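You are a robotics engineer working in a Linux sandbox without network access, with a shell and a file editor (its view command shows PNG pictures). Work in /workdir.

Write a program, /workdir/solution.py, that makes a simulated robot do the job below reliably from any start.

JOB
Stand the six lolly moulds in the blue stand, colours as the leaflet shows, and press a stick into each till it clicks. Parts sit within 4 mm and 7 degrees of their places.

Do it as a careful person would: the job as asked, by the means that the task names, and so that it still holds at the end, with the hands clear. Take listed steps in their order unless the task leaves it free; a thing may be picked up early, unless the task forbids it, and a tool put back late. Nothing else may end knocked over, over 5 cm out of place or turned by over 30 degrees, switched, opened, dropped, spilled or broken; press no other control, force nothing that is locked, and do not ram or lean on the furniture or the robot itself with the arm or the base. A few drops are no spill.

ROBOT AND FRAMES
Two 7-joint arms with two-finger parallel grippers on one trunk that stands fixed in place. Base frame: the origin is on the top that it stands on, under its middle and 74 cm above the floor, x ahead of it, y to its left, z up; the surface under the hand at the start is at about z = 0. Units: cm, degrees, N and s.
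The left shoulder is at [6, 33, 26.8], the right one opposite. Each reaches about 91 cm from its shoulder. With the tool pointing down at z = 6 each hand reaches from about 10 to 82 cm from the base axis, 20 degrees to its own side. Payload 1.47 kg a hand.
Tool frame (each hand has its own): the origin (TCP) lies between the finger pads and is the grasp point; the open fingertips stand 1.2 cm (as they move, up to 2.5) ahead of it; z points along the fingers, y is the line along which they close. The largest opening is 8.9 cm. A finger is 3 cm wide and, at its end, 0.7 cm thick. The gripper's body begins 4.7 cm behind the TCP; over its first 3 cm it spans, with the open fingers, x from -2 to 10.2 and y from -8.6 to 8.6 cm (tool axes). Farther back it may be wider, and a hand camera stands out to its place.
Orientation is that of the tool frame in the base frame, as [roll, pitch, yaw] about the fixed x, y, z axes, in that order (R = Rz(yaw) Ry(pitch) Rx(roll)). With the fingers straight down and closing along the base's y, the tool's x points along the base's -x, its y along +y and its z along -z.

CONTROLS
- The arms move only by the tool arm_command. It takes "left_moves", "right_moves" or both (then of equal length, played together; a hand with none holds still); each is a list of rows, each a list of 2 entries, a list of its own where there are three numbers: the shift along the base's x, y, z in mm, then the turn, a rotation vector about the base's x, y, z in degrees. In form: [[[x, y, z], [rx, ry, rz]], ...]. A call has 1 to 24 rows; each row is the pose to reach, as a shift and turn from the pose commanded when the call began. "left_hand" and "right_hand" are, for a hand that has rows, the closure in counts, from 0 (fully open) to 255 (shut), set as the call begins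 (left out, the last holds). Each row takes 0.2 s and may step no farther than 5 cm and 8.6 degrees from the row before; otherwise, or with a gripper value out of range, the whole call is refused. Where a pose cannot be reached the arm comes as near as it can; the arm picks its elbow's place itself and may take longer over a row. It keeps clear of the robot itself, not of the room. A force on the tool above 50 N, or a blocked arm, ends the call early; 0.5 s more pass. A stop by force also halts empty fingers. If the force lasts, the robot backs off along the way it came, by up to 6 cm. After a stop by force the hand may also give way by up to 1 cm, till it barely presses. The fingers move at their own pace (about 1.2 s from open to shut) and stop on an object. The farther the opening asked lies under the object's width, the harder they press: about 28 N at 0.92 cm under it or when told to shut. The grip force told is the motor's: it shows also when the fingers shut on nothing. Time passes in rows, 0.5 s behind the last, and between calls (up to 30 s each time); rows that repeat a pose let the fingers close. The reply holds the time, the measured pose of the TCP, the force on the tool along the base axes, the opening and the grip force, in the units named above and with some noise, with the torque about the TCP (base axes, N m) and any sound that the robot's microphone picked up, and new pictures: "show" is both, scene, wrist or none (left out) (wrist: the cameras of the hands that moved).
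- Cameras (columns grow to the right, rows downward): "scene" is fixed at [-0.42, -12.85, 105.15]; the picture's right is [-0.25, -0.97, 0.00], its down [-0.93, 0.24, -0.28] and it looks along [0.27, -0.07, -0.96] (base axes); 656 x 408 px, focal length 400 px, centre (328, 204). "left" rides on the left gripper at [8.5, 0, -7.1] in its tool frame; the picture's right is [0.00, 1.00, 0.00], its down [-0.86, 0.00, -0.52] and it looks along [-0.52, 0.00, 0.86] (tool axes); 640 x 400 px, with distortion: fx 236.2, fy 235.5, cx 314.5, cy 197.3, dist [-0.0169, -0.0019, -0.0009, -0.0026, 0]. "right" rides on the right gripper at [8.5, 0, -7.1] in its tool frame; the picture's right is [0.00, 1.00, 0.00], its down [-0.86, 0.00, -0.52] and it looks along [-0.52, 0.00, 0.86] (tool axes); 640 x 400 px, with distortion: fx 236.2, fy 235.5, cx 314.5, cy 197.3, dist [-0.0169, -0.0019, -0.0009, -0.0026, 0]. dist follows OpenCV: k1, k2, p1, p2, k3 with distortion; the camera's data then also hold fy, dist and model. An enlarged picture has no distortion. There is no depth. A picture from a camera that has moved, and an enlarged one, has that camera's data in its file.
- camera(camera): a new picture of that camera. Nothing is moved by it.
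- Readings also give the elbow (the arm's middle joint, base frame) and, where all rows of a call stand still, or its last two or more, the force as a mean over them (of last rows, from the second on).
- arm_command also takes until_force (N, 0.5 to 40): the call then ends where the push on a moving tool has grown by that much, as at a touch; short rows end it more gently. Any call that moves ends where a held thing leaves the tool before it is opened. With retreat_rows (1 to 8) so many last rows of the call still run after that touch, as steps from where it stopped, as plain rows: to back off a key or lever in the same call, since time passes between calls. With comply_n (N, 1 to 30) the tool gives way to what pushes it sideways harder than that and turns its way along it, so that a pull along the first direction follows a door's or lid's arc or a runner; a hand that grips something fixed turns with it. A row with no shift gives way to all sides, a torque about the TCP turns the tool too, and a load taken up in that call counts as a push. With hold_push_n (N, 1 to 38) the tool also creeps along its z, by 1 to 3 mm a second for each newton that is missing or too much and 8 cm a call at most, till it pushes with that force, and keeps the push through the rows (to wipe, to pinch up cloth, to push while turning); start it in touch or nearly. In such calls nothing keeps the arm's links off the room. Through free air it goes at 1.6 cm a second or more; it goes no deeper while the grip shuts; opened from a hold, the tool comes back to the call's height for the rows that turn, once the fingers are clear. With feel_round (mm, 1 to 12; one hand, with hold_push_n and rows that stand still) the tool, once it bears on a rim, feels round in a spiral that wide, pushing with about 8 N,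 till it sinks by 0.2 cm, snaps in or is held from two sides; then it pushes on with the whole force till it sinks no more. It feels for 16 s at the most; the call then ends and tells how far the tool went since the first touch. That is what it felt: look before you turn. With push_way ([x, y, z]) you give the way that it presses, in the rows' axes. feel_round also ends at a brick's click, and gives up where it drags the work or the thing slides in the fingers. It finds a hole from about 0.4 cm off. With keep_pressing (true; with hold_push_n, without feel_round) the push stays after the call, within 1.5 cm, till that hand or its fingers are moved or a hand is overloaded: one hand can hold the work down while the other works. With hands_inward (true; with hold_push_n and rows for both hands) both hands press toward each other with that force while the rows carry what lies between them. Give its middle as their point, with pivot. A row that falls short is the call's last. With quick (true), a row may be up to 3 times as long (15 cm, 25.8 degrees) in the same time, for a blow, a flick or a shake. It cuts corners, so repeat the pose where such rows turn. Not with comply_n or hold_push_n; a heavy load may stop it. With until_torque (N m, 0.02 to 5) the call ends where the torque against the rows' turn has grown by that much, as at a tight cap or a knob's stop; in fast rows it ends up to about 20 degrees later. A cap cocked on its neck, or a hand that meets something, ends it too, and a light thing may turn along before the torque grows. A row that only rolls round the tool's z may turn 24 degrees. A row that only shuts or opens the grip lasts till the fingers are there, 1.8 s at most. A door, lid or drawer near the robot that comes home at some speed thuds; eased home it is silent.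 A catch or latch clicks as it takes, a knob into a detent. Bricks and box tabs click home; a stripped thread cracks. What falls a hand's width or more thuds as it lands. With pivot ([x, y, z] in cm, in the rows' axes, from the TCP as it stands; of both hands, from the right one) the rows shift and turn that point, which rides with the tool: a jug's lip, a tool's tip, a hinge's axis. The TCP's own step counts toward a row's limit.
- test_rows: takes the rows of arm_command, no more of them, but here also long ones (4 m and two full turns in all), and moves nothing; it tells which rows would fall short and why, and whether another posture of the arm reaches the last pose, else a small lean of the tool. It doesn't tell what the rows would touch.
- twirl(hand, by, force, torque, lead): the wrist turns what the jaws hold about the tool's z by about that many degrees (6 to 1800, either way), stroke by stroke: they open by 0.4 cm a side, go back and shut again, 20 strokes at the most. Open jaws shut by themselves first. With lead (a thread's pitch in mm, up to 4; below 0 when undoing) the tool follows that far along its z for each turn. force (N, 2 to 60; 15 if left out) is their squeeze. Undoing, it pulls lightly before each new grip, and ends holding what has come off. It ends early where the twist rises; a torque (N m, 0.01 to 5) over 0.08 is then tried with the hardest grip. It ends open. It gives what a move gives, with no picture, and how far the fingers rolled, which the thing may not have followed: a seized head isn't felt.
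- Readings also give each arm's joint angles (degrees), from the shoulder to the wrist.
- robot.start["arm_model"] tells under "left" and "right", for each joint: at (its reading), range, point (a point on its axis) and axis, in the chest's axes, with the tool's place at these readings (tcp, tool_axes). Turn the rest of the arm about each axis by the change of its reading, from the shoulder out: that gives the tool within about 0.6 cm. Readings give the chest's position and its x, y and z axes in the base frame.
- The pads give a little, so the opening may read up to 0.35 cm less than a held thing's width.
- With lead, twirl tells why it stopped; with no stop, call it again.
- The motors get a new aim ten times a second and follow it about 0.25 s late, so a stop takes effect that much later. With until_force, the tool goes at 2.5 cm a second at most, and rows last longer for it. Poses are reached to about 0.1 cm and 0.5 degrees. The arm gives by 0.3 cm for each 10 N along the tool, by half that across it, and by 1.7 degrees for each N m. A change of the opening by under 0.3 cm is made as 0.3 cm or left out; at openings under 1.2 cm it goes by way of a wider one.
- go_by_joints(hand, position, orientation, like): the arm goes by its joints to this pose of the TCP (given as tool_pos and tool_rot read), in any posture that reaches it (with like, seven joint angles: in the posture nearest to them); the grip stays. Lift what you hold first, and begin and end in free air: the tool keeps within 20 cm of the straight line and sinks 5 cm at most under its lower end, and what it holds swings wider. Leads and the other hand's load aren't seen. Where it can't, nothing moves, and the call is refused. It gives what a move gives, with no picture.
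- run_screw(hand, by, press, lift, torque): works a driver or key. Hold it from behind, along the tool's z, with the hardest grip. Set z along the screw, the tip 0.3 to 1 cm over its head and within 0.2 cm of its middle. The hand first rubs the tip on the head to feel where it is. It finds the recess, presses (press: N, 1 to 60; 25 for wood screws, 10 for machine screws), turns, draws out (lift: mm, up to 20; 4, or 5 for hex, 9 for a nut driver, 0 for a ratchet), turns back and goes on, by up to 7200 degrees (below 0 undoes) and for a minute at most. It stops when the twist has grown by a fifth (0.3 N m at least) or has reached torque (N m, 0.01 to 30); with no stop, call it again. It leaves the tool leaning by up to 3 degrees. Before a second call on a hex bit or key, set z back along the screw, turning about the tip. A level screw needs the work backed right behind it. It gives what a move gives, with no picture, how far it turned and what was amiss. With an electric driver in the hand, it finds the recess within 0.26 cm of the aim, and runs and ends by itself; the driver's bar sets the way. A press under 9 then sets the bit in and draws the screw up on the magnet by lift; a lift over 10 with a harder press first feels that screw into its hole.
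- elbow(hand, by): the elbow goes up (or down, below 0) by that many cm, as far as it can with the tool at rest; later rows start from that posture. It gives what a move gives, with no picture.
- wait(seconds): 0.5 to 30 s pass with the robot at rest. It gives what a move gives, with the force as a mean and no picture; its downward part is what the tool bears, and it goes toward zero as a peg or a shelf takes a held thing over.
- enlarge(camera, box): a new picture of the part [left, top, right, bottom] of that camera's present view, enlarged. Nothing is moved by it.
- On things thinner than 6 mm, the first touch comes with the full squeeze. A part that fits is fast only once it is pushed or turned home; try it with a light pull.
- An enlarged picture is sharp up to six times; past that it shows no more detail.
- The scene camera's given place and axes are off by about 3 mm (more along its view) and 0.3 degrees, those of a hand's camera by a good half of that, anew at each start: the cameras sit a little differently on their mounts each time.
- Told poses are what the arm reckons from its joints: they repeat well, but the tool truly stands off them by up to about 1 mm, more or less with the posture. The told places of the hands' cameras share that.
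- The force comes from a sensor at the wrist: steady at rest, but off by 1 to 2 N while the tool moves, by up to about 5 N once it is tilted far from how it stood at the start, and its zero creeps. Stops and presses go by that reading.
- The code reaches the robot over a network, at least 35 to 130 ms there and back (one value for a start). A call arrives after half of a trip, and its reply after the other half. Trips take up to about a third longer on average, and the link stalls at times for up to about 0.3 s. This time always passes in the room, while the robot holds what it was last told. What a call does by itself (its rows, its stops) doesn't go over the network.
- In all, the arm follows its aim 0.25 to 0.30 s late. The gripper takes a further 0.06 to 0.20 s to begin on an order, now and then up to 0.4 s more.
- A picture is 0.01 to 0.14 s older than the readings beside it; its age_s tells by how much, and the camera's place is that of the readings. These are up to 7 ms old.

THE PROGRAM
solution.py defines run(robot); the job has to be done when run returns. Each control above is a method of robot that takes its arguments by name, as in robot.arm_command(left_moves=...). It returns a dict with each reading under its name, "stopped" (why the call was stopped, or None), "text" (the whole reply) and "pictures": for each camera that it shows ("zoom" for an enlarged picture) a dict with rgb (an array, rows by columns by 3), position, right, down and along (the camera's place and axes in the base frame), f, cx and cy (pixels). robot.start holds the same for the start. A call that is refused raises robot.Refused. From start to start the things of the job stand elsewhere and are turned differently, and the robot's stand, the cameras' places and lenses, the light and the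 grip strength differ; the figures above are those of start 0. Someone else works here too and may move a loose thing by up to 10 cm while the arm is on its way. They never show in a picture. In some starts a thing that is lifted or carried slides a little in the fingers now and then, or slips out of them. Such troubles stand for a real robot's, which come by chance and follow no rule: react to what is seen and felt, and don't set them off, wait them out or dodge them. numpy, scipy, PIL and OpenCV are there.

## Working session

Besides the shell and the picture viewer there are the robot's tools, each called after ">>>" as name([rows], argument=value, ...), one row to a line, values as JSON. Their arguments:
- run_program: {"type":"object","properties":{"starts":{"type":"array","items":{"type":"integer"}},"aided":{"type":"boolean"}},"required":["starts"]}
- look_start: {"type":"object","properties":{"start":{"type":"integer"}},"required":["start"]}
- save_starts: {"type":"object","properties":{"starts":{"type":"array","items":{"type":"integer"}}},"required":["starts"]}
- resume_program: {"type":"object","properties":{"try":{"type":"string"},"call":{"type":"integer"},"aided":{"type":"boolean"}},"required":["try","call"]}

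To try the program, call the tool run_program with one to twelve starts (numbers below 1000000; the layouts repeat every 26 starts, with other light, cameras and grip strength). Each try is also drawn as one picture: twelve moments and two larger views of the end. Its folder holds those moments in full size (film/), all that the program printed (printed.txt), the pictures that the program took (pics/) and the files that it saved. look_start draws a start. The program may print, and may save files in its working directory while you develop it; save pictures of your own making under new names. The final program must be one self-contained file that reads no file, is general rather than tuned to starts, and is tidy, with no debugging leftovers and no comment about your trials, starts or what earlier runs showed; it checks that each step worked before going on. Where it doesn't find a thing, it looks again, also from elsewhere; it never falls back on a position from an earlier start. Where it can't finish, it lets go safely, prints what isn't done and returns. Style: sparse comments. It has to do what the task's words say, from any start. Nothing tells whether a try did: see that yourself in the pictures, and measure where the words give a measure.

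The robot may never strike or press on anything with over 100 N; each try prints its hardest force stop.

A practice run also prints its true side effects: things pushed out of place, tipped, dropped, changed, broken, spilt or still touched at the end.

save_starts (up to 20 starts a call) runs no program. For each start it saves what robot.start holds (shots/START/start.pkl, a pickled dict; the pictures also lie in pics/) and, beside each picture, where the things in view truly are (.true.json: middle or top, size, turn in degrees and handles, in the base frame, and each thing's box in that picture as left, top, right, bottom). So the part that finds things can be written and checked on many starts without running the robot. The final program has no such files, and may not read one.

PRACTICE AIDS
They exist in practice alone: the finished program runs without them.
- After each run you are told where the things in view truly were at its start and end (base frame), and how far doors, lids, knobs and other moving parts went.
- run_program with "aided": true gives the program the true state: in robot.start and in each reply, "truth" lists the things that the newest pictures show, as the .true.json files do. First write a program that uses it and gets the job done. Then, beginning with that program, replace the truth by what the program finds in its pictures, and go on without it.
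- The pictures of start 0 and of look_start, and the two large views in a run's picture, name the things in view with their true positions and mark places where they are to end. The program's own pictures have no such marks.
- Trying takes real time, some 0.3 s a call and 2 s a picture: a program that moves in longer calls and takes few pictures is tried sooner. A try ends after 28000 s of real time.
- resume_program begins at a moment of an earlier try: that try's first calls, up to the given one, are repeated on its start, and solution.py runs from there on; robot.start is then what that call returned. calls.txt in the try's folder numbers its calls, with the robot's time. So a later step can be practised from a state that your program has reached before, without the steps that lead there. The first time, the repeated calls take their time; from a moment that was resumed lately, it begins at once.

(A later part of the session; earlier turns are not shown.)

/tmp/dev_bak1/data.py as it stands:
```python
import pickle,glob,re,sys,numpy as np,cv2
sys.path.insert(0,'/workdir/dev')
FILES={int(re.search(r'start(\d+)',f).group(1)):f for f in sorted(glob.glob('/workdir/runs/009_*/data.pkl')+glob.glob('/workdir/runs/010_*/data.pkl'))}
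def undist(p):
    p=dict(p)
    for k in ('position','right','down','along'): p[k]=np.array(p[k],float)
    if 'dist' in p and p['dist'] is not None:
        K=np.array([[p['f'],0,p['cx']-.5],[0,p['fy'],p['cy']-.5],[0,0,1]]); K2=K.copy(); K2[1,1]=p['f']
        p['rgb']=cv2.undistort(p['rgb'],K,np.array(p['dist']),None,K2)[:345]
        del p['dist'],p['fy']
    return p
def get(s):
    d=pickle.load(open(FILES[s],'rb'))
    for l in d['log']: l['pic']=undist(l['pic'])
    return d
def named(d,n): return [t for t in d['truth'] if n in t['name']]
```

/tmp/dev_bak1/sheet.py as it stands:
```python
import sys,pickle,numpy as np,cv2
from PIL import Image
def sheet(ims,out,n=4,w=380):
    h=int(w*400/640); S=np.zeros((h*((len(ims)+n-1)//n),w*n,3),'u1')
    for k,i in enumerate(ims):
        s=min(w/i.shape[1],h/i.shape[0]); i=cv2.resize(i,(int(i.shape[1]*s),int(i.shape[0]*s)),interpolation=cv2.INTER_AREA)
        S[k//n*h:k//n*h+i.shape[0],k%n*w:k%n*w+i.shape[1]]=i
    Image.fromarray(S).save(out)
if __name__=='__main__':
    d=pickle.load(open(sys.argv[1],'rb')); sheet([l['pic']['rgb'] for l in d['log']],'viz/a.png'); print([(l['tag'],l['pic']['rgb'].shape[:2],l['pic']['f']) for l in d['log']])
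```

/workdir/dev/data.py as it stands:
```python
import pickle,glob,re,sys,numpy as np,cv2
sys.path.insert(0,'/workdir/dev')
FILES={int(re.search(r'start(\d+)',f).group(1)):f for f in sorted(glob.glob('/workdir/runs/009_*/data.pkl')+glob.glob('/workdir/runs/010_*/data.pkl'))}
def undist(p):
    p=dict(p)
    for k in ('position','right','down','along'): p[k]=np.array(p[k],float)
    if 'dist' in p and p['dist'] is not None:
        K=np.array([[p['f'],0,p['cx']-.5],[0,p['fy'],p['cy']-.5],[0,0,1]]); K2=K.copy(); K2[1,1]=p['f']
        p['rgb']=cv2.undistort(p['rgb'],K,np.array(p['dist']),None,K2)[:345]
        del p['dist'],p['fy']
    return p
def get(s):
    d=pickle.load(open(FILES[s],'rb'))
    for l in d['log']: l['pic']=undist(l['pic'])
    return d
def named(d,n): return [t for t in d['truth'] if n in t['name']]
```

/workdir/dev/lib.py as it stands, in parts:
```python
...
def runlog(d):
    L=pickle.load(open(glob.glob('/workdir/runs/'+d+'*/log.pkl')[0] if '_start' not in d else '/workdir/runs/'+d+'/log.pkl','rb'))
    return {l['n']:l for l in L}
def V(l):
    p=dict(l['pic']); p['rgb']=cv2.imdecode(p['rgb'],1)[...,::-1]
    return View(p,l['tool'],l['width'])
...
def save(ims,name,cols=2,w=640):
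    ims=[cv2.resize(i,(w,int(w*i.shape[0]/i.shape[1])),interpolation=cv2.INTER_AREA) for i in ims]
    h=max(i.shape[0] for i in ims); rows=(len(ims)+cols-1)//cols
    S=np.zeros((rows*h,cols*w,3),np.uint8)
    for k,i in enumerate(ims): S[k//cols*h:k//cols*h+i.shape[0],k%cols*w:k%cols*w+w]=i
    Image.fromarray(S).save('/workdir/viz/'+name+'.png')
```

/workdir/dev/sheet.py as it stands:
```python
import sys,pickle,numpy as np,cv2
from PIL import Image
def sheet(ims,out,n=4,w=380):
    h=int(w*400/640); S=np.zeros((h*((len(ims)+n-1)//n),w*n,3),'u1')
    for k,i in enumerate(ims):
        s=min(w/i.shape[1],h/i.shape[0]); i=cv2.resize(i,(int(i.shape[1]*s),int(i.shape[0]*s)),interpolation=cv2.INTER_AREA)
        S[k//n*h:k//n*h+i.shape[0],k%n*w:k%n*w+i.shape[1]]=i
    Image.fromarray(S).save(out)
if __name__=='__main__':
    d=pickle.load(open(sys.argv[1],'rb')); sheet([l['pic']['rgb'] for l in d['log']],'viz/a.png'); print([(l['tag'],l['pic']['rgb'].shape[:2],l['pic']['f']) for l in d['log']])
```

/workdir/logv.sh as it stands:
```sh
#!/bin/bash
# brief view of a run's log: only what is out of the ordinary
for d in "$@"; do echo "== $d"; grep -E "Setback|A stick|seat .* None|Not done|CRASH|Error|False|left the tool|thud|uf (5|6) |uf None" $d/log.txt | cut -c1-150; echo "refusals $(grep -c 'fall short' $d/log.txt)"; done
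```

```bash
cd /workdir && ./logv.sh runs/019_start{15,20,27,30,32} | cut -c1-170 | head -120
```

```text
== runs/019_start15
   #80 right uf None row 10 : the held thing left the tool;  ['heard: thud'] [34.73, -8.45, 19.24] [0.3, -0.1, -0.3] w 3.83
Setback: the mould has left the hand.
#93 follow mould False (31.49 -8.17 0.25 y34 t0.1)  sup 15.2 left 4.0 Mo0.21 Mo0.12 Mo0.40 Mo0.43
Setback: the mould no longer lies as it did.
#105 follow mould False (31.46 -7.71 0.25 y-177 t0.1)  sup 13.7 left 9.2 Mo0.10 Mo0.08 Mo0.42 Mo0.41
Setback: the mould no longer lies as it did.
#117 follow mould False (31.49 -7.58 0.21 y11 t0.2)  sup 10.5 left 14.6 Mo0.04 Mo0.05 Mo0.47 Mo0.38
Setback: the mould no longer lies as it did.
#133 follow mould False (31.48 -7.59 0.22 y11 t0.1)  sup 10.0 left 12.3 Mo0.03 Mo0.14 Mo0.36 Mo0.36
Setback: the mould no longer lies as it did.
Setback: the fingers missed the mould.
#168 follow mould False (31.64 -7.80 -0.03 y10 t0.0)  sup 13.0 left 10.7 Mo0.08 Mo0.08 Mo0.40 Mo0.37
Setback: the mould no longer lies as it did.
Setback: the fingers missed the mould.
#214 follow mould False (23.54 -10.32 0.22 y165 t0.2)  sup 12.7 left 16.5 Mo0.01 Mo0.13 Mo0.50
Setback: the mould no longer lies as it did.
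#227 follow mould False (23.50 -10.30 0.26 y166 t0.2)  sup 13.2 left 17.7 Mo0.12 Mo0.17 Mo0.37
Setback: the mould no longer lies as it did.
#239 follow mould False (23.53 -10.27 0.11 y167 t0.1)  sup 10.6 left 20.6 Mo0.06 Mo0.11 Mo0.00
Setback: the mould no longer lies as it did.
#255 follow mould False (23.51 -10.28 0.15 y167 t0.1)  sup 12.4 left 15.9 Mo0.07 Mo0.03 Mo0.42
Setback: the mould no longer lies as it did.
#274 follow mould False (23.54 -10.23 0.35 y168 t0.2)  sup 11.4 left 20.8 Mo0.05 Mo0.14 Mo0.00
Setback: the mould no longer lies as it did.
#286 follow mould False (23.55 -10.19 0.14 y171 t0.1)  sup 13.8 left 16.3 Mo0.01 Mo0.20 Mo0.47
Setback: the mould no longer lies as it did.
#298 follow mould False (23.48 -10.28 0.17 y167 t0.2)  sup 13.3 left 17.7 Mo0.11 Mo0.16 Mo0.43
Setback: the mould no longer lies as it did.
#310 follow mould False (23.49 -10.23 0.29 y-12 t0.1)  sup 12.0 left 17.0 Mo0.00 Mo0.17 Mo0.47
Setback: the mould no longer lies as it did.
#322 follow mould False (30.12 -1.17 0.61 y91 t0.1)  sup 10.4 left 5.9 Mo0.12 Mo0.50 Mo0.07 Mo0.36
Setback: the mould no longer lies as it did.
Not done: the mould in the front row, left.
Not done: the mould in the front row, middle.
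Not done: the stick in the front row, left.
Not done: the stick in the front row, middle.
refusals 0
== runs/019_start20
#56 follow mould False (36.86 -2.97 0.45 y149 t0.0)  sup 2.1 left 0.0 Mo0.44 Mo0.42 Mo0.21 Mo0.00
Setback: the mould no longer lies as it did.
   #92 right uf None row 11 : the held thing left the tool;  [] [36.44, -19.58, 20.14] [0.1, 0.0, 0.7] w 2.6
Setback: the mould has left the hand.
#107 follow mould False (33.98 -9.02 -0.65 y97 t0.1)  sup 15.9 left 1.8 Mo0.13 Mo0.46
Setback: the mould no longer lies as it did.
#122 follow mould False (33.48 -8.47 0.01 y68 t0.1)  sup 11.3 left 11.6 Mo0.07 Mo0.54
Setback: the mould no longer lies as it did.
#140 follow mould False (33.94 -8.28 -0.52 y96 t0.1)  sup 15.4 left 9.3 Mo0.09 Mo0.00
Setback: the mould no longer lies as it did.
#152 follow mould False (33.45 -8.42 0.14 y61 t0.1)  sup 14.4 left 4.1 Mo0.05 Mo0.43
Setback: the mould no longer lies as it did.
#166 follow mould False (33.93 -8.29 -0.52 y96 t0.2)  sup 15.0 left 0.7 Mo0.12 Mo0.48
Setback: the mould no longer lies as it did.
#179 follow mould False (33.49 -8.52 -0.09 y67 t0.1)  sup 13.1 left 13.0 Mo0.03 Mo0.00
Setback: the mould no longer lies as it did.
#191 follow mould False (33.45 -8.36 0.12 y62 t0.1)  sup 4.0 left 6.1 Mo0.04 Mo0.42
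Setback: the mould no longer lies as it did.
Not done: the mould in the front row, left.
Not done: the stick in the front row, left.
refusals 0
== runs/019_start27
Setback: the mould does not go in.
   #341 left uf None row 13 : the held thing left the tool;  ['heard: thud'] [41.44, -16.73, 21.89] [-0.8, -0.2, 0.4] w 0.0
Setback: the stick has left the hand.
   #433 right uf None row 10 : the held thing left the tool;  ['heard: thud'] [39.08, -2.69, 12.62] [-0.4, 0.4, -1.0] w 0.0
Setback: the stick has left the hand.
refusals 0
== runs/019_start30
#133 follow mould False (38.98 10.40 0.39 y155 t0.1)  sup 5.0 left 0.0 Mo0.20
Setback: the mould no longer lies as it did.
refusals 0
== runs/019_start32
   #107 right uf None row 11 : the held thing left the tool;  ['heard: thud'] [42.95, -20.95, 20.28] [-0.3, 0.3, 0.3] w 2.57
Setback: the mould has left the hand.
   #320 right uf None row 21 : the held thing left the tool;  ['heard: thud'] [38.45, -3.15, 23.03] [0.1, 0.2, 0.4] w 0.0
Setback: the stick has left the hand.
refusals 0
```

View /workdir/runs/019_start15/film.png

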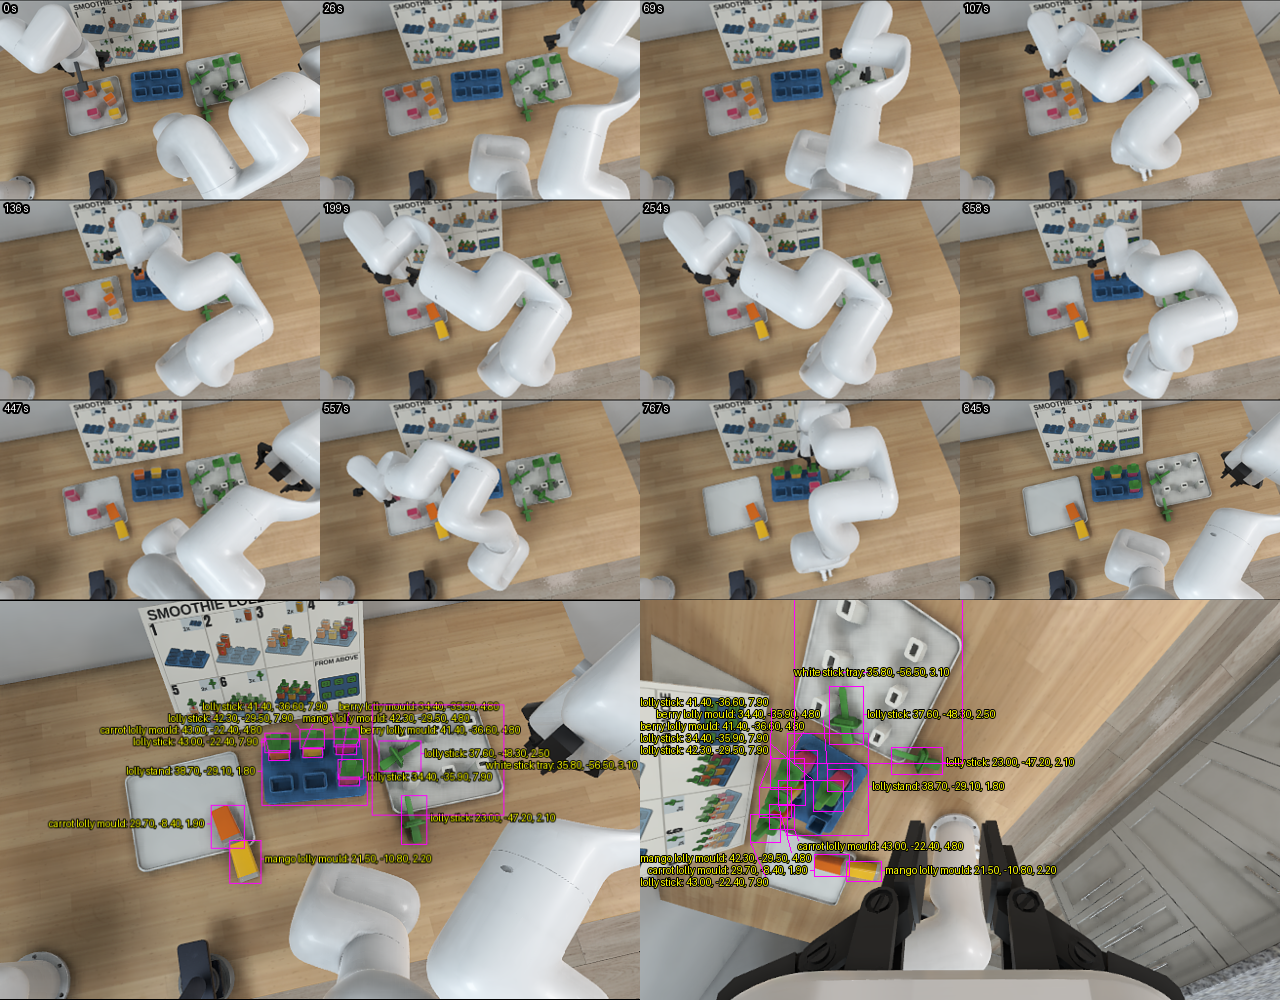

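```bash
cd /workdir && cat dev/lib.py && sed -n 1,200p runs/019_start15/log.txt | grep -n -E "found|^     " | head -60
```

```text
import glob,sys,os
sys.path.insert(0,'/workdir/dev')
for _f in sorted(glob.glob('/workdir/dev/p[0-9]*.py')):
    exec(compile(open(_f).read(),_f,'exec'))
from data import *
from sheet import sheet
from PIL import Image
import time
def views(d,*tags):
    if 'mount' not in d: d['mount']={h:mount_error([View(l['pic'],l['tool'],l['width']) for l in d['log'] if l['tag']=='far' and l['hand']==h]) for h in ('left','right')}
    return [View(l['pic'],l['tool'],l['width']).corrected(d['mount'][l['hand']]) for l in d['log'] if l['tag'] in tags]
def draw(v,things,occ=(),k=1,col=(255,0,0)):
    im=cv2.resize(np.uint8(v.rgb),None,fx=k,fy=k,interpolation=cv2.INTER_CUBIC)
    for t in things:
        p=np.vstack([e[0] for e in t.contours(v)+t.creases(v)]); p=p[v.sees(p,[o for o in occ if o is not t or t.loops])]
        for u in (v.project(p)+.5)*k-.5: cv2.circle(im,tuple(np.int32(np.rint(u*8))),6,col,-1,shift=3)
    return im
def crop(v,im,pt,r,k=1):
    u=(v.project(np.array(pt))+.5)*k; r=r*v.scale(np.array(pt))*k
    return cv2.getRectSubPix(im,(int(3.2*r),int(2*r)),tuple(map(float,u)))
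def xyyaw(m): return np.round([*m[:3,3],heading(m[:3,0]),tilt(m)],2)
np.set_printoptions(precision=2,suppress=True,linewidth=160)
import pickle
def runlog(d):
    L=pickle.load(open(glob.glob('/workdir/runs/'+d+'*/log.pkl')[0] if '_start' not in d else '/workdir/runs/'+d+'/log.pkl','rb'))
    return {l['n']:l for l in L}
def V(l):
    p=dict(l['pic']); p['rgb']=cv2.imdecode(p['rgb'],1)[...,::-1]
    return View(p,l['tool'],l['width'])
def things_of(l): return [globals()[n](m) for n,m in l['things']]
def held_of(l): return [globals()[p](t@ih) for t,w,p,ih in l['arms'] if p]
def grey(m): return np.uint8(np.repeat(np.clip(m,0,1)[...,None]*255,3,2))
def save(ims,name,cols=2,w=640):
    ims=[cv2.resize(i,(w,int(w*i.shape[0]/i.shape[1])),interpolation=cv2.INTER_AREA) for i in ims]
    h=max(i.shape[0] for i in ims); rows=(len(ims)+cols-1)//cols
    S=np.zeros((rows*h,cols*w,3),np.uint8)
    for k,i in enumerate(ims): S[k//cols*h:k//cols*h+i.shape[0],k%cols*w:k%cols*w+w]=i
    Image.fromarray(S).save('/workdir/viz/'+name+'.png')
1:#39 found mould [ 15.4  52.6 -23.2  20. ] 
2:     (39.75 6.69 0.56 y93 t0.2) s14.0 q0.39 -23.09946 
3:     (34.76 -8.49 0.60 y114 t0.2) s12.0 q0.40 58.400486 
4:     (30.12 -1.21 0.63 y92 t0.1) s11.4 q0.40 -23.637688 
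5:     (40.08 -0.77 0.63 y93 t0.1) s11.3 q0.38 55.90131 
6:     (40.38 -8.26 0.59 y92 t0.3) s9.6 q0.36 81.19937 
7:     (28.44 -9.55 0.65 y91 t0.2) s9.0 q0.38 80.86178
8:#54 found stick [  6.4  53.8 -81.4 -29.8] 
9:     (37.22 -47.56 2.54 y-160 t97.7) s21.2 q0.47  
10:     (40.75 -63.99 6.91 y90 t0.2) s19.0 q0.55  
11:     (40.73 -56.50 6.92 y90 t1.8) s18.7 q0.51  
12:     (33.22 -60.78 2.49 y-91 t109.7) s20.7 q0.46  
13:     (22.20 -47.36 2.00 y-88 t109.4) s20.1 q0.45  
14:     (27.43 -55.53 2.53 y129 t109.0) s19.3 q0.45 
28:#90 found mould [ 16.53  52.45 -21.49  18.76] 
29:     (31.49 -8.17 0.25 y34 t0.1) s15.3 q0.15 57.25364 
30:     (22.64 -10.02 0.95 y6 t0.1) s14.8 q0.13 78.01168 
31:     (39.69 6.66 0.71 y92 t0.2) s13.7 q0.35 -23.146158 
32:     (30.12 -1.19 0.57 y93 t0.1) s11.7 q0.37 -23.602154 
33:     (40.36 -8.22 0.67 y93 t0.1) s10.0 q0.32 81.22449
36:#102 found mould [ 10.64  52.4  -22.03  18.66] 
37:     (39.77 6.72 0.53 y94 t0.1) s15.4 q0.43 -23.191746 
38:     (31.46 -7.71 0.25 y-177 t0.1) s14.9 q0.15 57.442966 
39:     (23.54 -10.17 0.37 y-7 t0.1) s14.0 q0.16 79.66357 
40:     (30.12 -1.21 0.63 y93 t0.1) s11.0 q0.39 -23.661516 
41:     (40.41 -8.24 0.55 y93 t0.2) s10.4 q0.40 81.03975
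44:#114 found mould [ 11.54  52.39 -22.18  18.71] 
45:     (31.49 -7.58 0.21 y11 t0.2) s14.7 q0.16 56.189724 
46:     (39.79 6.71 0.50 y94 t0.1) s15.2 q0.42 -23.154736 
47:     (23.57 -10.23 0.27 y-10 t0.1) s14.2 q0.15 79.689445 
48:     (30.12 -1.22 0.61 y93 t0.0) s10.8 q0.38 -23.64053 
49:     (40.42 -8.28 0.59 y93 t0.3) s10.3 q0.37 81.09004
52:#126 found mould [ 11.57  52.42 -22.24  18.7 ] 
53:     (31.48 -7.59 0.22 y11 t0.1) s14.8 q0.15 56.276146 
54:     (39.77 6.70 0.56 y94 t0.1) s15.2 q0.41 -23.203886 
55:     (23.56 -10.26 0.08 y167 t0.2) s14.3 q0.16 79.86997 
56:     (30.12 -1.22 0.64 y93 t0.0) s10.7 q0.39 -23.666018 
57:     (40.40 -8.27 0.62 y93 t0.3) s10.2 q0.37 81.064995
60:#148 found mould [ 11.55  52.44 -22.28  18.69] 
61:     (31.57 -7.82 0.13 y-173 t0.2) s14.8 q0.14 57.60048 
62:     (39.77 6.69 0.48 y93 t0.1) s15.3 q0.43 -23.246307 
63:     (23.55 -10.29 0.22 y168 t0.2) s14.2 q0.16 79.63026 
64:     (30.13 -1.24 0.56 y93 t0.0) s10.9 q0.40 -23.676895 
65:     (40.41 -8.29 0.58 y93 t0.4) s10.1 q0.38 81.11582
68:#165 found mould [ 11.54  52.46 -22.31  18.68] 
69:     (31.64 -7.80 -0.03 y10 t0.0) s14.6 q0.14 57.048183 
70:     (39.77 6.71 0.56 y93 t0.1) s15.2 q0.43 -23.23219 
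71:     (23.69 -9.94 0.42 y-178 t0.2) s13.4 q0.17 79.94518 
72:     (30.13 -1.20 0.64 y93 t0.0) s10.8 q0.39 -23.707176 
73:     (40.40 -8.25 0.63 y93 t0.4) s10.2 q0.39 81.10804
76:#177 found mould [ 11.7   52.37 -21.95  18.71] 
77:     (31.55 -7.57 0.09 y11 t0.1) s14.7 q0.16 55.946537 
78:     (39.80 6.71 0.56 y94 t0.1) s15.1 q0.42 -23.232931 
79:     (23.63 -10.21 0.47 y172 t0.1) s13.9 q0.15 79.477104 
80:     (30.15 -1.21 0.63 y93 t0.1) s10.8 q0.39 -23.685774 
81:     (40.44 -8.26 0.60 y92 t0.2) s10.2 q0.37 81.10199
84:#194 found mould [ 11.63  52.49 -22.21  18.7 ] 
85:     (31.42 -7.76 0.27 y168 t0.1) s15.2 q0.13 56.976696 
86:     (39.77 6.70 0.47 y93 t0.1) s15.2 q0.42 -23.278101 
87:     (23.54 -10.32 0.22 y165 t0.2) s14.2 q0.16 79.5315 
```

```bash
cd /workdir && cat dev/mock.py && cat dev/mkworlds.py && ls runs/019_start15 runs/019_start15/pics | head -30
```

```text
"""Planning test without the simulator: true state instead of pictures."""
import os
os.environ['OMP_NUM_THREADS']=os.environ['OPENBLAS_NUM_THREADS']='1'
exec(open('/workdir/dev/lib.py').read())
cv2.setNumThreads(1)
WORLDS=pickle.load(open('/workdir/dev/worlds.pkl','rb'))
class Refused(Exception): pass
class Robot:
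    Refused=Refused
    def __init__(s,n,seed=0,wild=0,verbose=False):
        w=WORLDS[n]; s.rng=np.random.default_rng(seed*100+n); s.v=verbose; s.wild=wild
        s.start=pickle.load(open('/workdir/shots/%d/start.pkl'%n,'rb'))
        s.leaflet=Leaflet(w['leaflet']); s.stand=Stand(w['stand'])
        s.trays={Mould:Tray(w['trays']['mould']),Stick:StickTray(w['trays']['stick'])}
        s.parts=[Mould(p) for p,_ in w['moulds']]+[Stick(p) for p in w['sticks']]
        for p,(_,h) in zip(s.parts,w['moulds']): p.shade=h
        s.fixed=[Trunk(np.eye(4)),s.leaflet,Wall(s.leaflet.pose)]
        chest=pose(np.transpose(s.start['chest axes']),s.start['chest position'])
        s.L={h:Linkage(s.start['arm_model'][h],chest) for h in ('left','right')}
        s.j={h:np.array(s.start[h+'_joint angles'],float) for h in s.L}
        s.w={h:8.88 for h in s.L}; s.held={h:None for h in s.L}; s.aim={h:s.tool(h) for h in s.L}
        s.n=0; s.clock=0; s.notes=[]; s.handovers=0; s.pics=0; s.home=set(); s.shorts=0; s.unw=0; s.drops=0
        if wild:
            for _ in range(100):
                st=Stand(shift(*(s.rng.uniform(5,10)*ray(s.rng.uniform(0,360))))@w['stand']@turn('z',s.rng.uniform(-15,15)))
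                if all(t.distance(st.cloud[::7]).min()>1 for t in [*s.fixed,*s.trays.values(),*s.parts]) and not any(t.floor(st.cloud[::7]).max() for t in s.trays.values()): s.stand=st; break
    def tool(s,h): return s.L[h].forward(s.j[h][None])[0][0]
    def note(s,t):
        if not s.notes or s.notes[-1].split(' ',1)[1][:25]!=t[:25]: s.notes.append('#%d %s'%(s.n,t))
        if s.v: print('#%d'%s.n,t)
    def reply(s,stopped=None,text=''):
        s.n+=1
        if s.n>1500: raise RuntimeError('too many')
        r=dict(stopped=stopped,text=text,clock=s.clock)
        for h in s.L:
            m=s.tool(h); r.update({h+'_tool_pos':m[:3,3],h+'_tool_rot':Rotation.from_matrix(m[:3,:3]).as_euler('xyz',degrees=True),h+'_width':s.w[h],h+'_finger_force':28 if s.held[h] or s.w[h]<.05 else 0,h+'_joint angles':s.j[h]})
        return r
    def rows(s,k):
        h='left' if 'left_moves' in k else 'right'; a=s.aim[h]
        return h,[pose(Rotation.from_rotvec(r,degrees=True).as_matrix()@a[:3,:3],a[:3,3]+np.array(t)/10) for t,r in k[h+'_moves']]
    def test_rows(s,**k): return s.reply(text='ok')
    def enlarge(s,**k):
        s.pics+=1; s.clock+=.3; m=s.tool(k['camera'])@LENS; b=k['box']; z=640/(b[2]-b[0])
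        r=s.reply(); r['pictures']={'zoom':dict(rgb=np.zeros((8,8,3)),f=236*z,cx=(314.5-b[0])*z,cy=(197.3-b[1])*z,position=m[:3,3],right=m[:3,0],down=m[:3,1],along=m[:3,2],size=(640,int((b[3]-b[1])*z)))}; return r
    def go_by_joints(s,hand,like,**k):
        s.unw+=1; s.j[hand]=np.array(like); s.aim[hand]=s.tool(hand); s.clock+=3; return s.reply()
    def check(s,h):
        m=s.tool(h); hand=Hand(m,s.w[h]); o='left' if h=='right' else 'right'
        held=s.held[h] and s.held[h][0]
        others=[*s.fixed,s.stand,*s.trays.values(),Hand(s.tool(o),s.w[o])]+[p for p in s.parts if p is not held]
        hc=hand.cloud
        if hc[:,2].min()<-0.1: s.note('table hit')
        for t in others:
            if isinstance(t,(Mould,Stick)) and gap(t.pose,m)>25: continue
            d=t.distance(hc[::2]).min() if not isinstance(t,Wall) else (10-apply(inv(t.pose),hc)[:,1]).min()
            if d<-0.25: s.note('hit %s by %s %.1f'%(type(t).__name__,h,d))
            if held and not(s.held[o] and s.held[o][0] is held) and gap(held.pose,s.origin)>8 and not any(norm((held.pose-s.stand.pose@q)[:2,3])<1 for q in Stand.seats):
                if t.distance(held.cloud[::9]).min()<-0.1: s.note('held hit %s'%type(t).__name__)
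        sc=Scene(); sc.leaflet=s.leaflet
        r=sc.headroom(s.L[h].forward(s.j[h][None])[2][:,2:])[0]
        if r<-1: s.note('wall %s %.1f'%(h,r))
    def drop(s,h):
        p=s.held[h][0]; s.held[h]=None; s.w[h]=0; s.drops+=1; s.settle(p,10)
    def settle(s,p,spread):
        if isinstance(p,Mould): p.pose=flat(*p.pose[:2,3],heading(p.pose[:3,0])); return
        for k in range(300):
            m=turn('x',s.rng.choice([109,86]))@turn('z',0); m=shift(z=-apply(m,np.vstack(Stick.hulls))[:,2].min())@m
            q=Stick(flat(*(p.middle[:2]+s.rng.normal(size=2)*(spread+k/30)),s.rng.uniform(0,360))@m); q.pose[2,3]+=max(t.floor(q.cloud[::9]).max() for t in s.trays.values())
            if all(t.distance(q.cloud[::5]).min()>0 for t in [*s.fixed,s.stand,*s.trays.values()]+[t for t in s.parts if t is not p]) and q.middle[0]>6 and apply(inv(s.leaflet.pose),q.middle)[1]<-10: break
        p.pose=q.pose; s.note('stick lands %s'%xyyaw(p.pose)[:2])
    def arm_command(s,**k):
        h,P=s.rows(k); o='left' if h=='right' else 'right'; last=s.aim[h]; text=''
        if not 0<len(P)<=24: raise Refused('rows')
        for m in P:
            if gap(m,last)>5 or angle_between(m,last)>8.6: s.note('refused step %.1f %.1f'%(gap(m,last),angle_between(m,last))); raise Refused('step')
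            last=m
        s.clock+=.7
        if h+'_hand' in k:
            w=8.95*(1-k[h+'_hand']/255)
            if s.held[h] and w>s.w[h]:
                p=s.held[h][0]; s.held[h]=None
                if s.held[o]: s.handovers+=1
                elif not any(norm((p.pose-s.stand.pose@q)[:2,3])<1 for q in Stand.seats): s.note('put down '+p.name); s.settle(p,1)
            if not s.held[h]:
                for p in s.parts:
                    c=apply(inv(s.tool(h)),p.cloud); c=c[(np.abs(c[:,0])<1.5)&(c[:,2]<fingertip(w))&(c[:,2]>-2)&(np.abs(c[:,1])<s.w[h]/2)]
                    if len(c) and w<s.w[h] and np.ptp(c[:,1])>w:
                        a=next(a for a in JOB.arms if a.name==h); w=CLOSING[0].width; s.held[h]=(p,inv(s.tool(h))@p.pose); s.origin=p.pose.copy(); break
                s.w[h]=min(w,8.88)
        for m in P:
            s.clock+=.2
            q=s.L[h].solve(m[None],[s.j[h]])[0]
            if np.isnan(q).any() or (q<s.L[h].range[:,0]).any() or (q>s.L[h].range[:,1]).any():
                s.shorts+=1; s.note('short %s %s %s'%(h,xyyaw(m),s.j[h].round())); s.aim[h]=s.tool(h); return s.reply()
            if s.held[h]:
                p,ih=s.held[h]; new=m@ih
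                if 'until_force' in k:
                    seat=[s.stand.pose@x@p.seat for x in Stand.seats if norm((new-s.stand.pose@x)[:2,3])<1]
                    if seat:
                        low=seat[0][2,3]+(0.3 if isinstance(p,Stick) and k['until_force']<10 else 0)
                        if new[2,3]<low:
                            if isinstance(p,Stick) and k['until_force']>10: text='heard: a snap'
                            m=shift(z=low-new[2,3])@m; s.j[h]=s.L[h].solve(m[None],[s.j[h]])[0]; p.pose=m@ih; s.aim[h]=m; return s.reply('touch',text)
                    elif apply(new,np.vstack(p.hulls))[:,2].min()<0: s.aim[h]=s.tool(h); return s.reply('touch')
                p.pose=new
            s.j[h]=q; s.aim[h]=m
            if len(P)<6 or s.rng.random()<.5: s.check(h)
            if s.wild and s.held[h] and not s.held[o] and isinstance(p,Stick) and s.drops<3 and 'until_force' not in k and s.rng.random()<.004:
                s.drop(h); return s.reply('left the tool')
        return s.reply()
_vi=View.__init__
def _v(s,p,t,w): _vi(s,p,t,w); s.size=np.array(p['size'])
View.__init__=_v
def seen(t,views,n=1): return sum(v.sees(t.middle[None])[0] for v in views)>=n
def find_fixtures(s,views):
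    s.leaflet=Leaflet(R.leaflet.pose); s.fixed=s.fixed[:1]+[s.leaflet,Wall(s.leaflet.pose)]; s.stand=Stand(R.stand.pose); return True
Scene.find_fixtures=find_fixtures
def follow_stand(s,views,cover=()): s.stand=Stand(R.stand.pose); return True
Scene.follow_stand=follow_stand
def follow_tray(s,kind,views,middle): s.trays[kind]=copy.copy(R.trays[kind])
Scene.follow_tray=follow_tray
def free(s,kind): return [p for p in R.parts if type(p) is kind and not any(gap(p.pose,q.pose)<1 for q in s.seated())]
Scene.spots=lambda s,kind,views:[p.middle for p in free(s,kind) if seen(p,views,2)]
def find_parts(s,kind,views,area):
    ins=lambda p:area[0]<p.pose[0,3]<area[1] and area[2]<p.pose[1,3]<area[3]
    s.loose[kind]=[p for p in s.loose[kind] if not ins(p)]+[copy.copy(p) for p in free(s,kind) if ins(p) and seen(p,views,min(2,len(views)))]
Scene.find_parts=find_parts
def follow_part(s,part,view):
    if not seen(part,[view]): R.note('part not in view')
    return any(gap(p.pose,part.pose)<.3 for p in R.parts)
Scene.follow_part=follow_part
def seen_in_seat(s,kind,k,view,cover=()):
    p=[copy.copy(p) for p in R.parts if type(p) is kind and s.sits(p,k)]
    if p and not seen(p[0],[view]): R.note('seat not in view')
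    return p[0] if p else None
Scene.seen_in_seat=seen_in_seat
def fit_held(s,arm,view,cover=()):
    if not arm.holds(): raise Setback('left the hand')
    arm.in_hand=R.held[arm.name][1]; arm.load()
Job.fit_held=fit_held
mount_error=lambda v:np.zeros(3)
def read_leaflet(s):
    arm=s.arms[1]
    if not any(s.travel(arm,[arm.polar(arm.bearing(s.scene.leaflet.pose)+a,r,38,50,-a)],OPEN) for a,r in ((0, 32), (15, 28), (-15, 28), (0, 22))): raise Setback('leaflet')
    s.flavours={k:(1,2,0)[k%3] for k in range(6)}; s.steps[:6]=[(Mould,c+r) for c in range(3) for r in (0,3)]
Job.read_leaflet=read_leaflet
_co=Job.close_on; CLOSING=[None]
def close_on(s,arm,part,grasp,back):
    CLOSING[0]=grasp; _co(s,arm,part,grasp,back)
    if R.held[arm.name]: R.held[arm.name]=(R.held[arm.name][0],inv(grasp.settled)); R.held[arm.name][0].pose=arm.tool@inv(grasp.settled)
    if R.v: print('#%d closed'%R.n,arm.name,part.name,grasp.site,xyyaw(arm.tool),arm.joints.round())
Job.close_on=close_on
def attempt(s,action,*d,times=1):
    for _ in range(times):
        try: action(*d); return True
        except s.troubles as t: R.note('Setback %s'%t)
    return False
Job.attempt=attempt
def go(n,seed=0,wild=0,verbose=False):
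    global R,JOB
    R=Robot(n,seed,wild,verbose); st=dict(R.start); st.update(R.reply()); R.start=st; t0=time.process_time()
    JOB=Job(R)
    try: JOB.work()
    except RuntimeError: print('TOO MANY')
    print(n,seed,'TODO' if JOB.todo() else 'ok',[(k.name,i) for k,i in JOB.todo()],'calls',R.n,'clock %.0f'%R.clock,'ho',R.handovers,'unw',R.unw,'cpu %.0f'%(time.process_time()-t0),'stand',xyyaw(R.stand.pose)[[0,1,3]].round(),*['\n     '+x for x in R.notes[:14]],flush=True)
if __name__=='__main__':
    for n in eval(sys.argv[1]): go(n,int(sys.argv[2]),int(sys.argv[2])>0,len(sys.argv)>3)
exec(open('/workdir/dev/lib.py').read())
W={}
for s in FILES:
    d=get(s); sc=Scene(); t0=time.time()
    ok=sc.find_fixtures(views(d,'far'))
    for kind,tag in ((Mould,'moulds'),(Stick,'sticks')):
        T=np.array([t['centre'] for t in named(d,'lolly '+kind.name)]); v=views(d,tag)
        sc.follow_fixtures(kind,v,list(T)); sc.find_parts(kind,v,around(T,12))
    fl=sc.learn_flavours()
    err=[max(min(norm(apply(p.pose,(0,0,-.85) if k is Stick else (0,0,4))-t['centre']) for p in sc.loose[k]) for t in named(d,'lolly '+k.name)) for k in (Mould,Stick)]
    print(s,ok,fl,np.sort([m.shade for m in sc.loose[Mould]]).round(),len(sc.trays),[len(v) for v in sc.loose.values()],np.round(err,2),'%.0fs'%(time.time()-t0),flush=True)
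    W[s%26]=dict(leaflet=sc.leaflet.pose,stand=sc.stand.pose,trays={k.name:t.pose for k,t in sc.trays.items()},moulds=[(m.pose,m.shade) for m in sc.loose[Mould]],sticks=[m.pose for m in sc.loose[Stick]])
pickle.dump(W,open('/workdir/dev/worlds.pkl','wb'))
runs/019_start15:
calls.txt
film
film.png
log.pkl
log.txt
moves.txt
pics
printed.txt
solution.py

runs/019_start15/pics:
000_left.json
000_left.png
000_right.json
000_right.png
000_scene.json
000_scene.png
008_zoom.json
008_zoom.png
011_zoom.json
011_zoom.png
019_zoom.json
019_zoom.png
022_zoom.json
022_zoom.png
026_zoom.json
026_zoom.png
029_zoom.json
029_zoom.png
```

```bash
cd /workdir && cat > /tmp/v1.py <<'E'
exec(open('/workdir/dev/lib.py').read())
L=runlog('019_start15'); print([n for n in L if 75<n<135])
M=runlog('019_start20'); print([n for n in M if 85<n<135])
ns=[n for n in L if 80<n<95]; ms=[n for n in M if 92<n<110]
save([np.uint8(V(L[n]).rgb) for n in ns]+[np.uint8(V(M[n]).rgb) for n in ms],'a',cols=2,w=700)
E
python /tmp/v1.py
```

```text
[76, 84, 87, 90, 93, 96, 99, 102, 105, 108, 111, 114, 117, 120, 123, 126, 133]
[86, 96, 99, 102, 107, 110, 113, 116, 122, 130, 134]
```

View /workdir/viz/a.png

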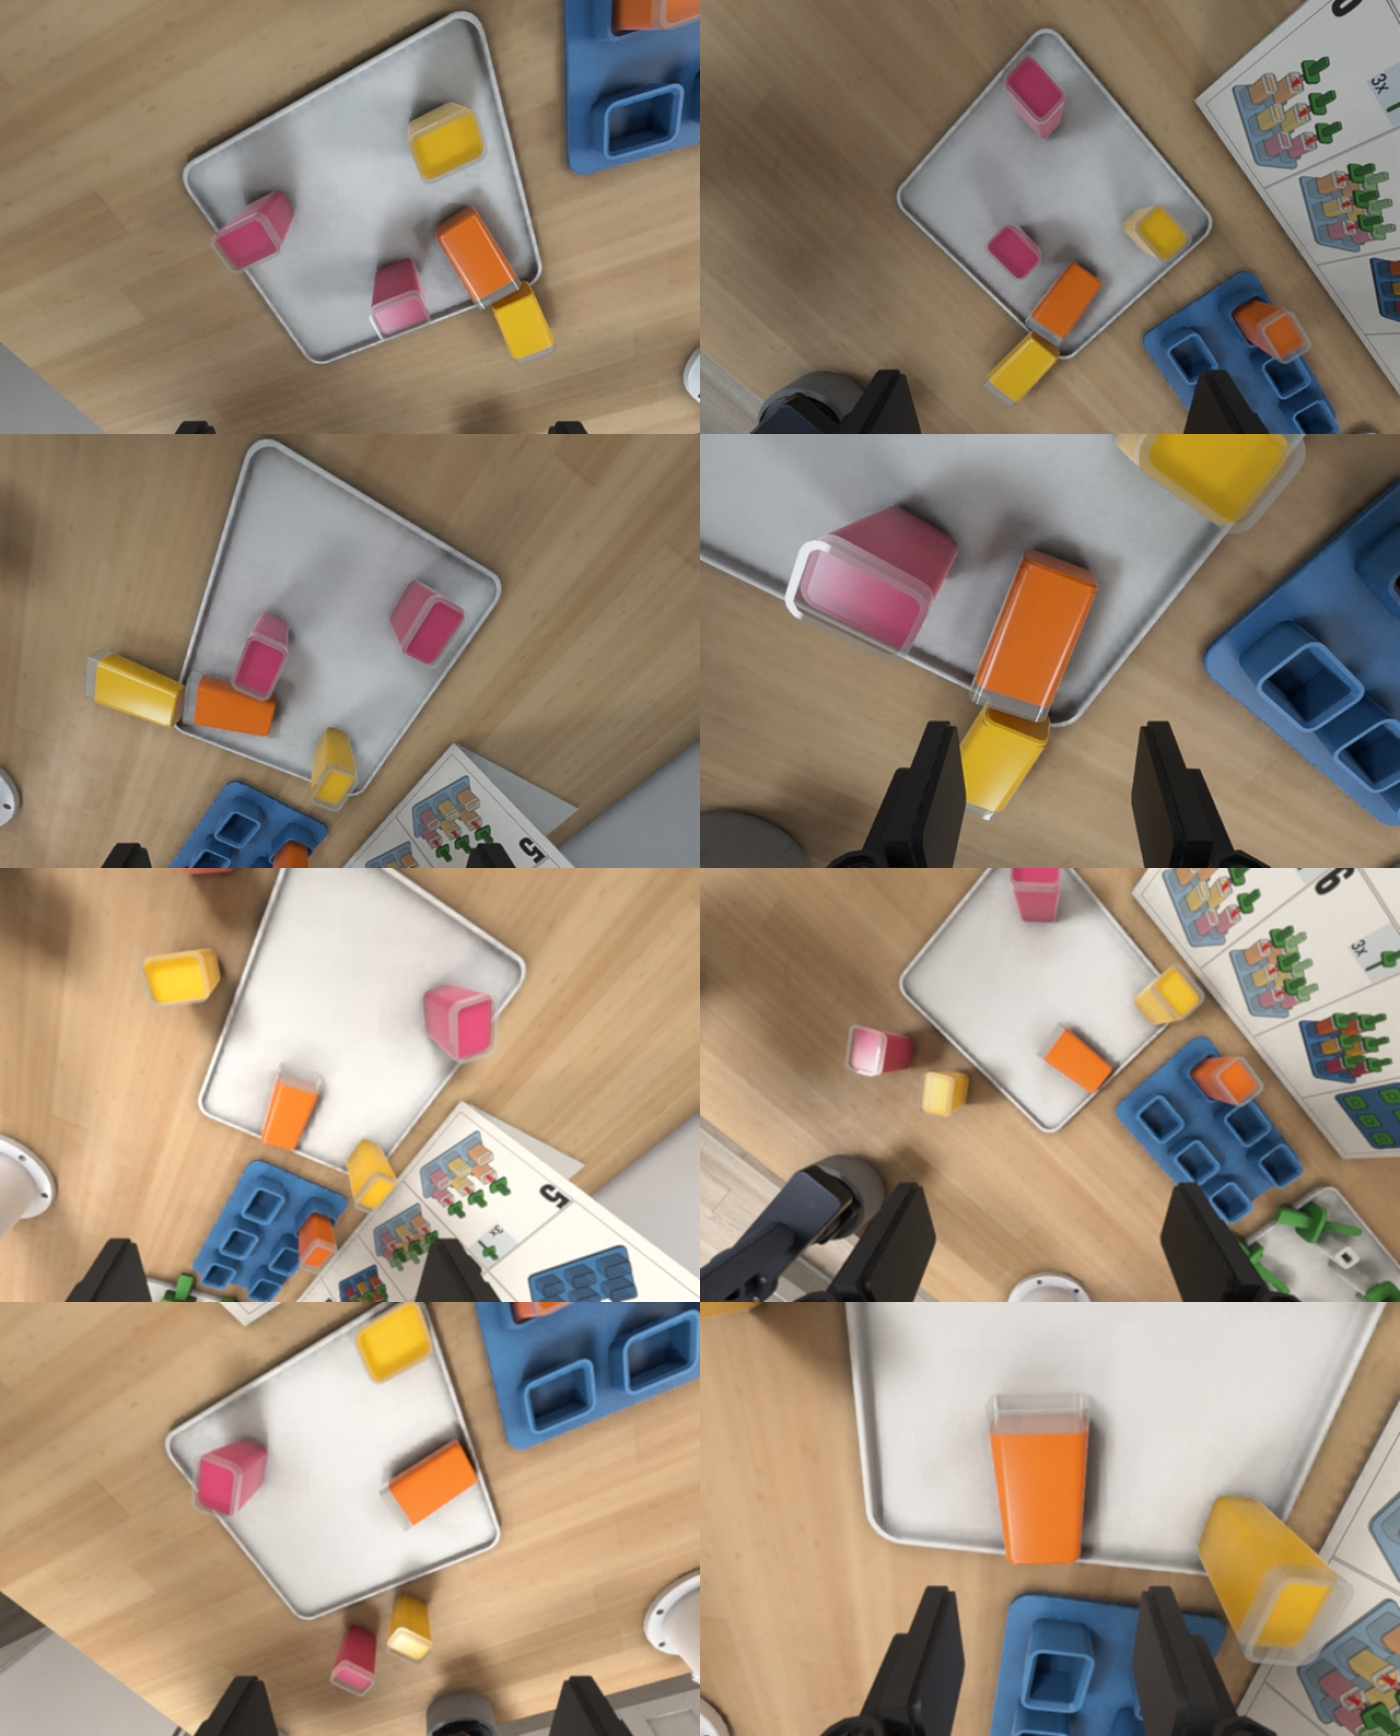

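```bash
cd /workdir && cp -r dev /tmp/dev_019 && grep -n -B26 -A14 "does not go in" runs/019_start27/log.txt | cut -c1-175; cat dev/ed.py; grep "closed" runs/019_start15/log.txt | head -4
```

```text
48-#121 stand True (35.15 -30.33 0.02 y-152 t0.1) St0.61
49-#121 seat mould 4 [-0.   -0.02  0.01]  Mo0.56
50-#121 ======== done mould 4 True clock 213.9
51-#124 follow mould True (44.04 6.11 0.54 y80 t0.2)  sup 16.0 left 0.0 Mo0.52
52-#127 closed right top 3.1 open 4.9 cost 0.00 room 1.00 w 3.03 (43.98 6.07 7.78 y80 t179.6) j [34, 25, 12, 110, -7, 44, -29]
53-#131 held right top d [-0.02 -0.01  0.17] [-0.2 -0.6 -0.2]  1 Mo0.51
54-#131 stand True (35.15 -30.35 0.05 y-152 t0.1) St0.58
55-#131 aim 2 (30.52 -36.93 8.21 y28 t179.2) 
56-   #134 right uf 4 row 17 :  [] [30.54, -36.94, 8.08] [0.4, 0.3, 0.3] w 3.03
57-#137 stand True (35.17 -30.33 0.02 y-152 t0.1) St0.57
58-#137 seat mould 2 [-0.06  0.   -0.01]  Mo0.43
59-#137 ======== done mould 2 True clock 243.9
60-#143 follow mould True (27.77 -2.97 0.58 y42 t0.2)  sup 12.8 left 0.0 Mo0.47
61-#146 closed left top 3.1 open 4.9 cost 0.40 room 1.00 w 3.03 (28.02 -2.79 7.76 y-138 t167.8) j [28, 5, 25, 139, 17, 35, -98]
62-#150 held left top d [-0.11 -0.03  0.43] [-0.4  1.1  0.2]  1 Mo0.50
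63-#150 stand True (35.27 -30.34 0.03 y-152 t0.1) St0.58
64-#150 aim 5 (27.39 -30.44 8.43 y-152 t169.2) 
65-#154 held left top d [-0.13 -0.02  0.46] [-0.4  1.5  0.4]  1 Mo0.49
66-#158 held left top d [-0.11 -0.03  0.43] [-0.4  1.2  0.4]  1 Mo0.49
67-#158 stand True (35.29 -30.32 0.04 y-152 t0.1) St0.59
68-#158 aim 5 (27.41 -30.41 8.45 y-151 t169.3) 
69-#162 held left top d [-0.11 -0.04  0.43] [-0.4  1.6  0.5]  1 Mo0.50
70-#166 held left top d [-0.12 -0.03  0.43] [-0.3  1.5  0.5]  1 Mo0.49
71-#166 stand True (35.28 -30.29 0.05 y-152 t0.1) St0.59
72-#166 aim 5 (27.38 -30.37 8.45 y-151 t169.6) 
73-#170 held left top d [-0.1  -0.03  0.43] [-0.3  1.8  0.7]  1 Mo0.51
74:Setback: the mould does not go in.
75-   #177 left uf 3 row 17 :  [] [13.99, 9.01, 7.28] [-0.2, 0.9, -0.4] w 3.03
76-#193 found mould [ 1.76 25.76 -3.02 20.98] 
77-     (13.78 8.99 0.20 y-177 t0.1) s14.6 q0.40 -16.4142
78-#196 follow mould True (13.69 8.96 0.14 y-179 t0.1)  sup 16.3 left 0.0 Mo0.45
79-#199 closed right top 3.1 open 4.9 cost 0.40 room 1.00 w 3.03 (13.47 8.93 7.37 y-180 t168.2) j [87, 6, -4, 138, -19, 35, -80]
80-#204 held right top d [-0.4  -0.02  1.21] [ 0.  -1.  -0.3]  1 Mo0.49
81-#204 stand True (35.15 -30.22 0.06 y-152 t0.1) St0.59
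82-#204 aim 5 (27.87 -30.04 9.13 y28 t169.1) 
83-   #207 right uf 4 row 15 :  [] [27.87, -30.04, 9.05] [-0.1, 0.6, -0.2] w 3.03
84-#210 stand True (35.15 -30.24 0.10 y-152 t0.1) St0.58
85-#210 seat mould 5 [-0.06  0.   -0.02]  Mo0.49
86-#210 ======== done mould 5 True clock 387.2
87-#214 follow stick True (30.84 -56.44 6.84 y90 t0.7)  sup 17.3 left 0.0 St0.69 St0.52 St0.55 St0.65 St0.76
88-#217 closed right top 1.2 open 2.8 cost 0.00 room 1.00 w 1.19 (30.84 -56.41 10.04 y-90 t179.3) j [0, -17, -44, 153, -19, 40, 61]
def edit(p,*pairs):
    p='/workdir/dev/'+p; s=open(p).read()
    for a,b in pairs:
        assert s.count(a)==1,(p,s.count(a),a)
        s=s.replace(a,b)
    open(p,'w').write(s)
#62 closed right top 3.1 open 4.9 cost 0.00 room 1.00 w 3.05 (40.13 -0.68 7.75 y93 t179.9) j [-7, 21, 51, 126, -24, 42, -31]
#79 closed right top 4.4 open 6.2 cost 0.45 room 1.00 w 4.32 (34.71 -8.52 7.68 y24 t179.5) j [31, -1, 9, 147, 0, 34, 16]
#200 closed right top 3.1 open 4.9 cost 0.00 room 1.00 w 3.05 (40.42 -8.21 7.70 y93 t179.9) j [59, 6, -23, 137, 4, 36, -60]
#337 closed right top 3.1 open 4.9 cost 0.00 room 1.00 w 3.05 (39.79 6.76 7.70 y92 t179.9) j [42, 21, 7, 115, -4, 42, -39]
```

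```bash
cd /workdir && grep -E "^#(14[6-9]|15[0-9]) " runs/019_start27/moves.txt | cut -c1-200; grep -E "^ *(151|152|153|154)\b" runs/019_start27/calls.txt | cut -c1-300; cat > /tmp/v1.py <<'E'
exec(open('/workdir/dev/lib.py').read())
L=runlog('019_start27')
save([np.uint8(V(L[n]).rgb) for n in (150,154)],'a',cols=2,w=600)
E
python /tmp/v1.py
```

```text
#146 left 1 [28.02, -2.79, 7.76] [-180.0, -12.2, -138.4] j[29, 6, 26, 139, 17, 36, -98] el[12, 27, 56] w3.03 F[-0.4, 0.0, -0.2]
#147 left 10 [28.02, -2.81, 19.2] [-180.0, -12.2, -138.4] j[28, -8, 24, 132, 19, 56, -97] el[5, 31, 56] w3.03 F[-0.4, 0.2, -0.8]
#149 left 11 [27.43, -30.49, 19.96] [-179.6, -12.0, -151.6] j[53, 44, 25, 63, -6, 74, -79] el[19, 13, 44] w3.03 F[0.0, 0.1, -0.5]
#151 left 4 [27.42, -30.4, 16.88] [-179.7, -10.8, -151.8] j[53, 45, 25, 66, -7, 70, -79] el[19, 13, 44] w3.03 F[-0.3, 0.0, -0.9]
#152 left 19 [27.39, -30.42, 9.17] [-179.7, -10.8, -151.8] j[52, 49, 24, 72, -8, 60, -79] el[20, 12, 42] w3.03 F[-0.1, 0.0, -1.0]
#153 left 17 [27.36, -30.46, 8.1] [-179.7, -10.9, -151.8] j[52, 50, 24, 73, -9, 59, -79] el[20, 11, 42] w3.03 F[-0.3, 0.4, 1.8]
#155 left 9 [27.32, -30.43, 20.01] [-179.7, -10.8, -151.8] j[53, 44, 26, 62, -7, 74, -78] el[19, 13, 44] w3.03 F[-0.1, 0.4, -1.0]
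#157 left 1 [27.44, -30.48, 20.42] [-179.8, -10.3, -151.3] j[54, 44, 26, 61, -8, 75, -77] el[18, 12, 44] w3.03 F[0.2, 0.3, -1.0]
#159 left 4 [27.44, -30.39, 16.94] [-179.7, -10.8, -151.3] j[52, 45, 26, 67, -8, 70, -78] el[19, 13, 44] w3.03 F[-0.3, 0.1, -0.6]
151 269.9 s arm_command
152 274.3 s arm_command
153 278.3 s arm_command
154 278.4 s enlarge
```

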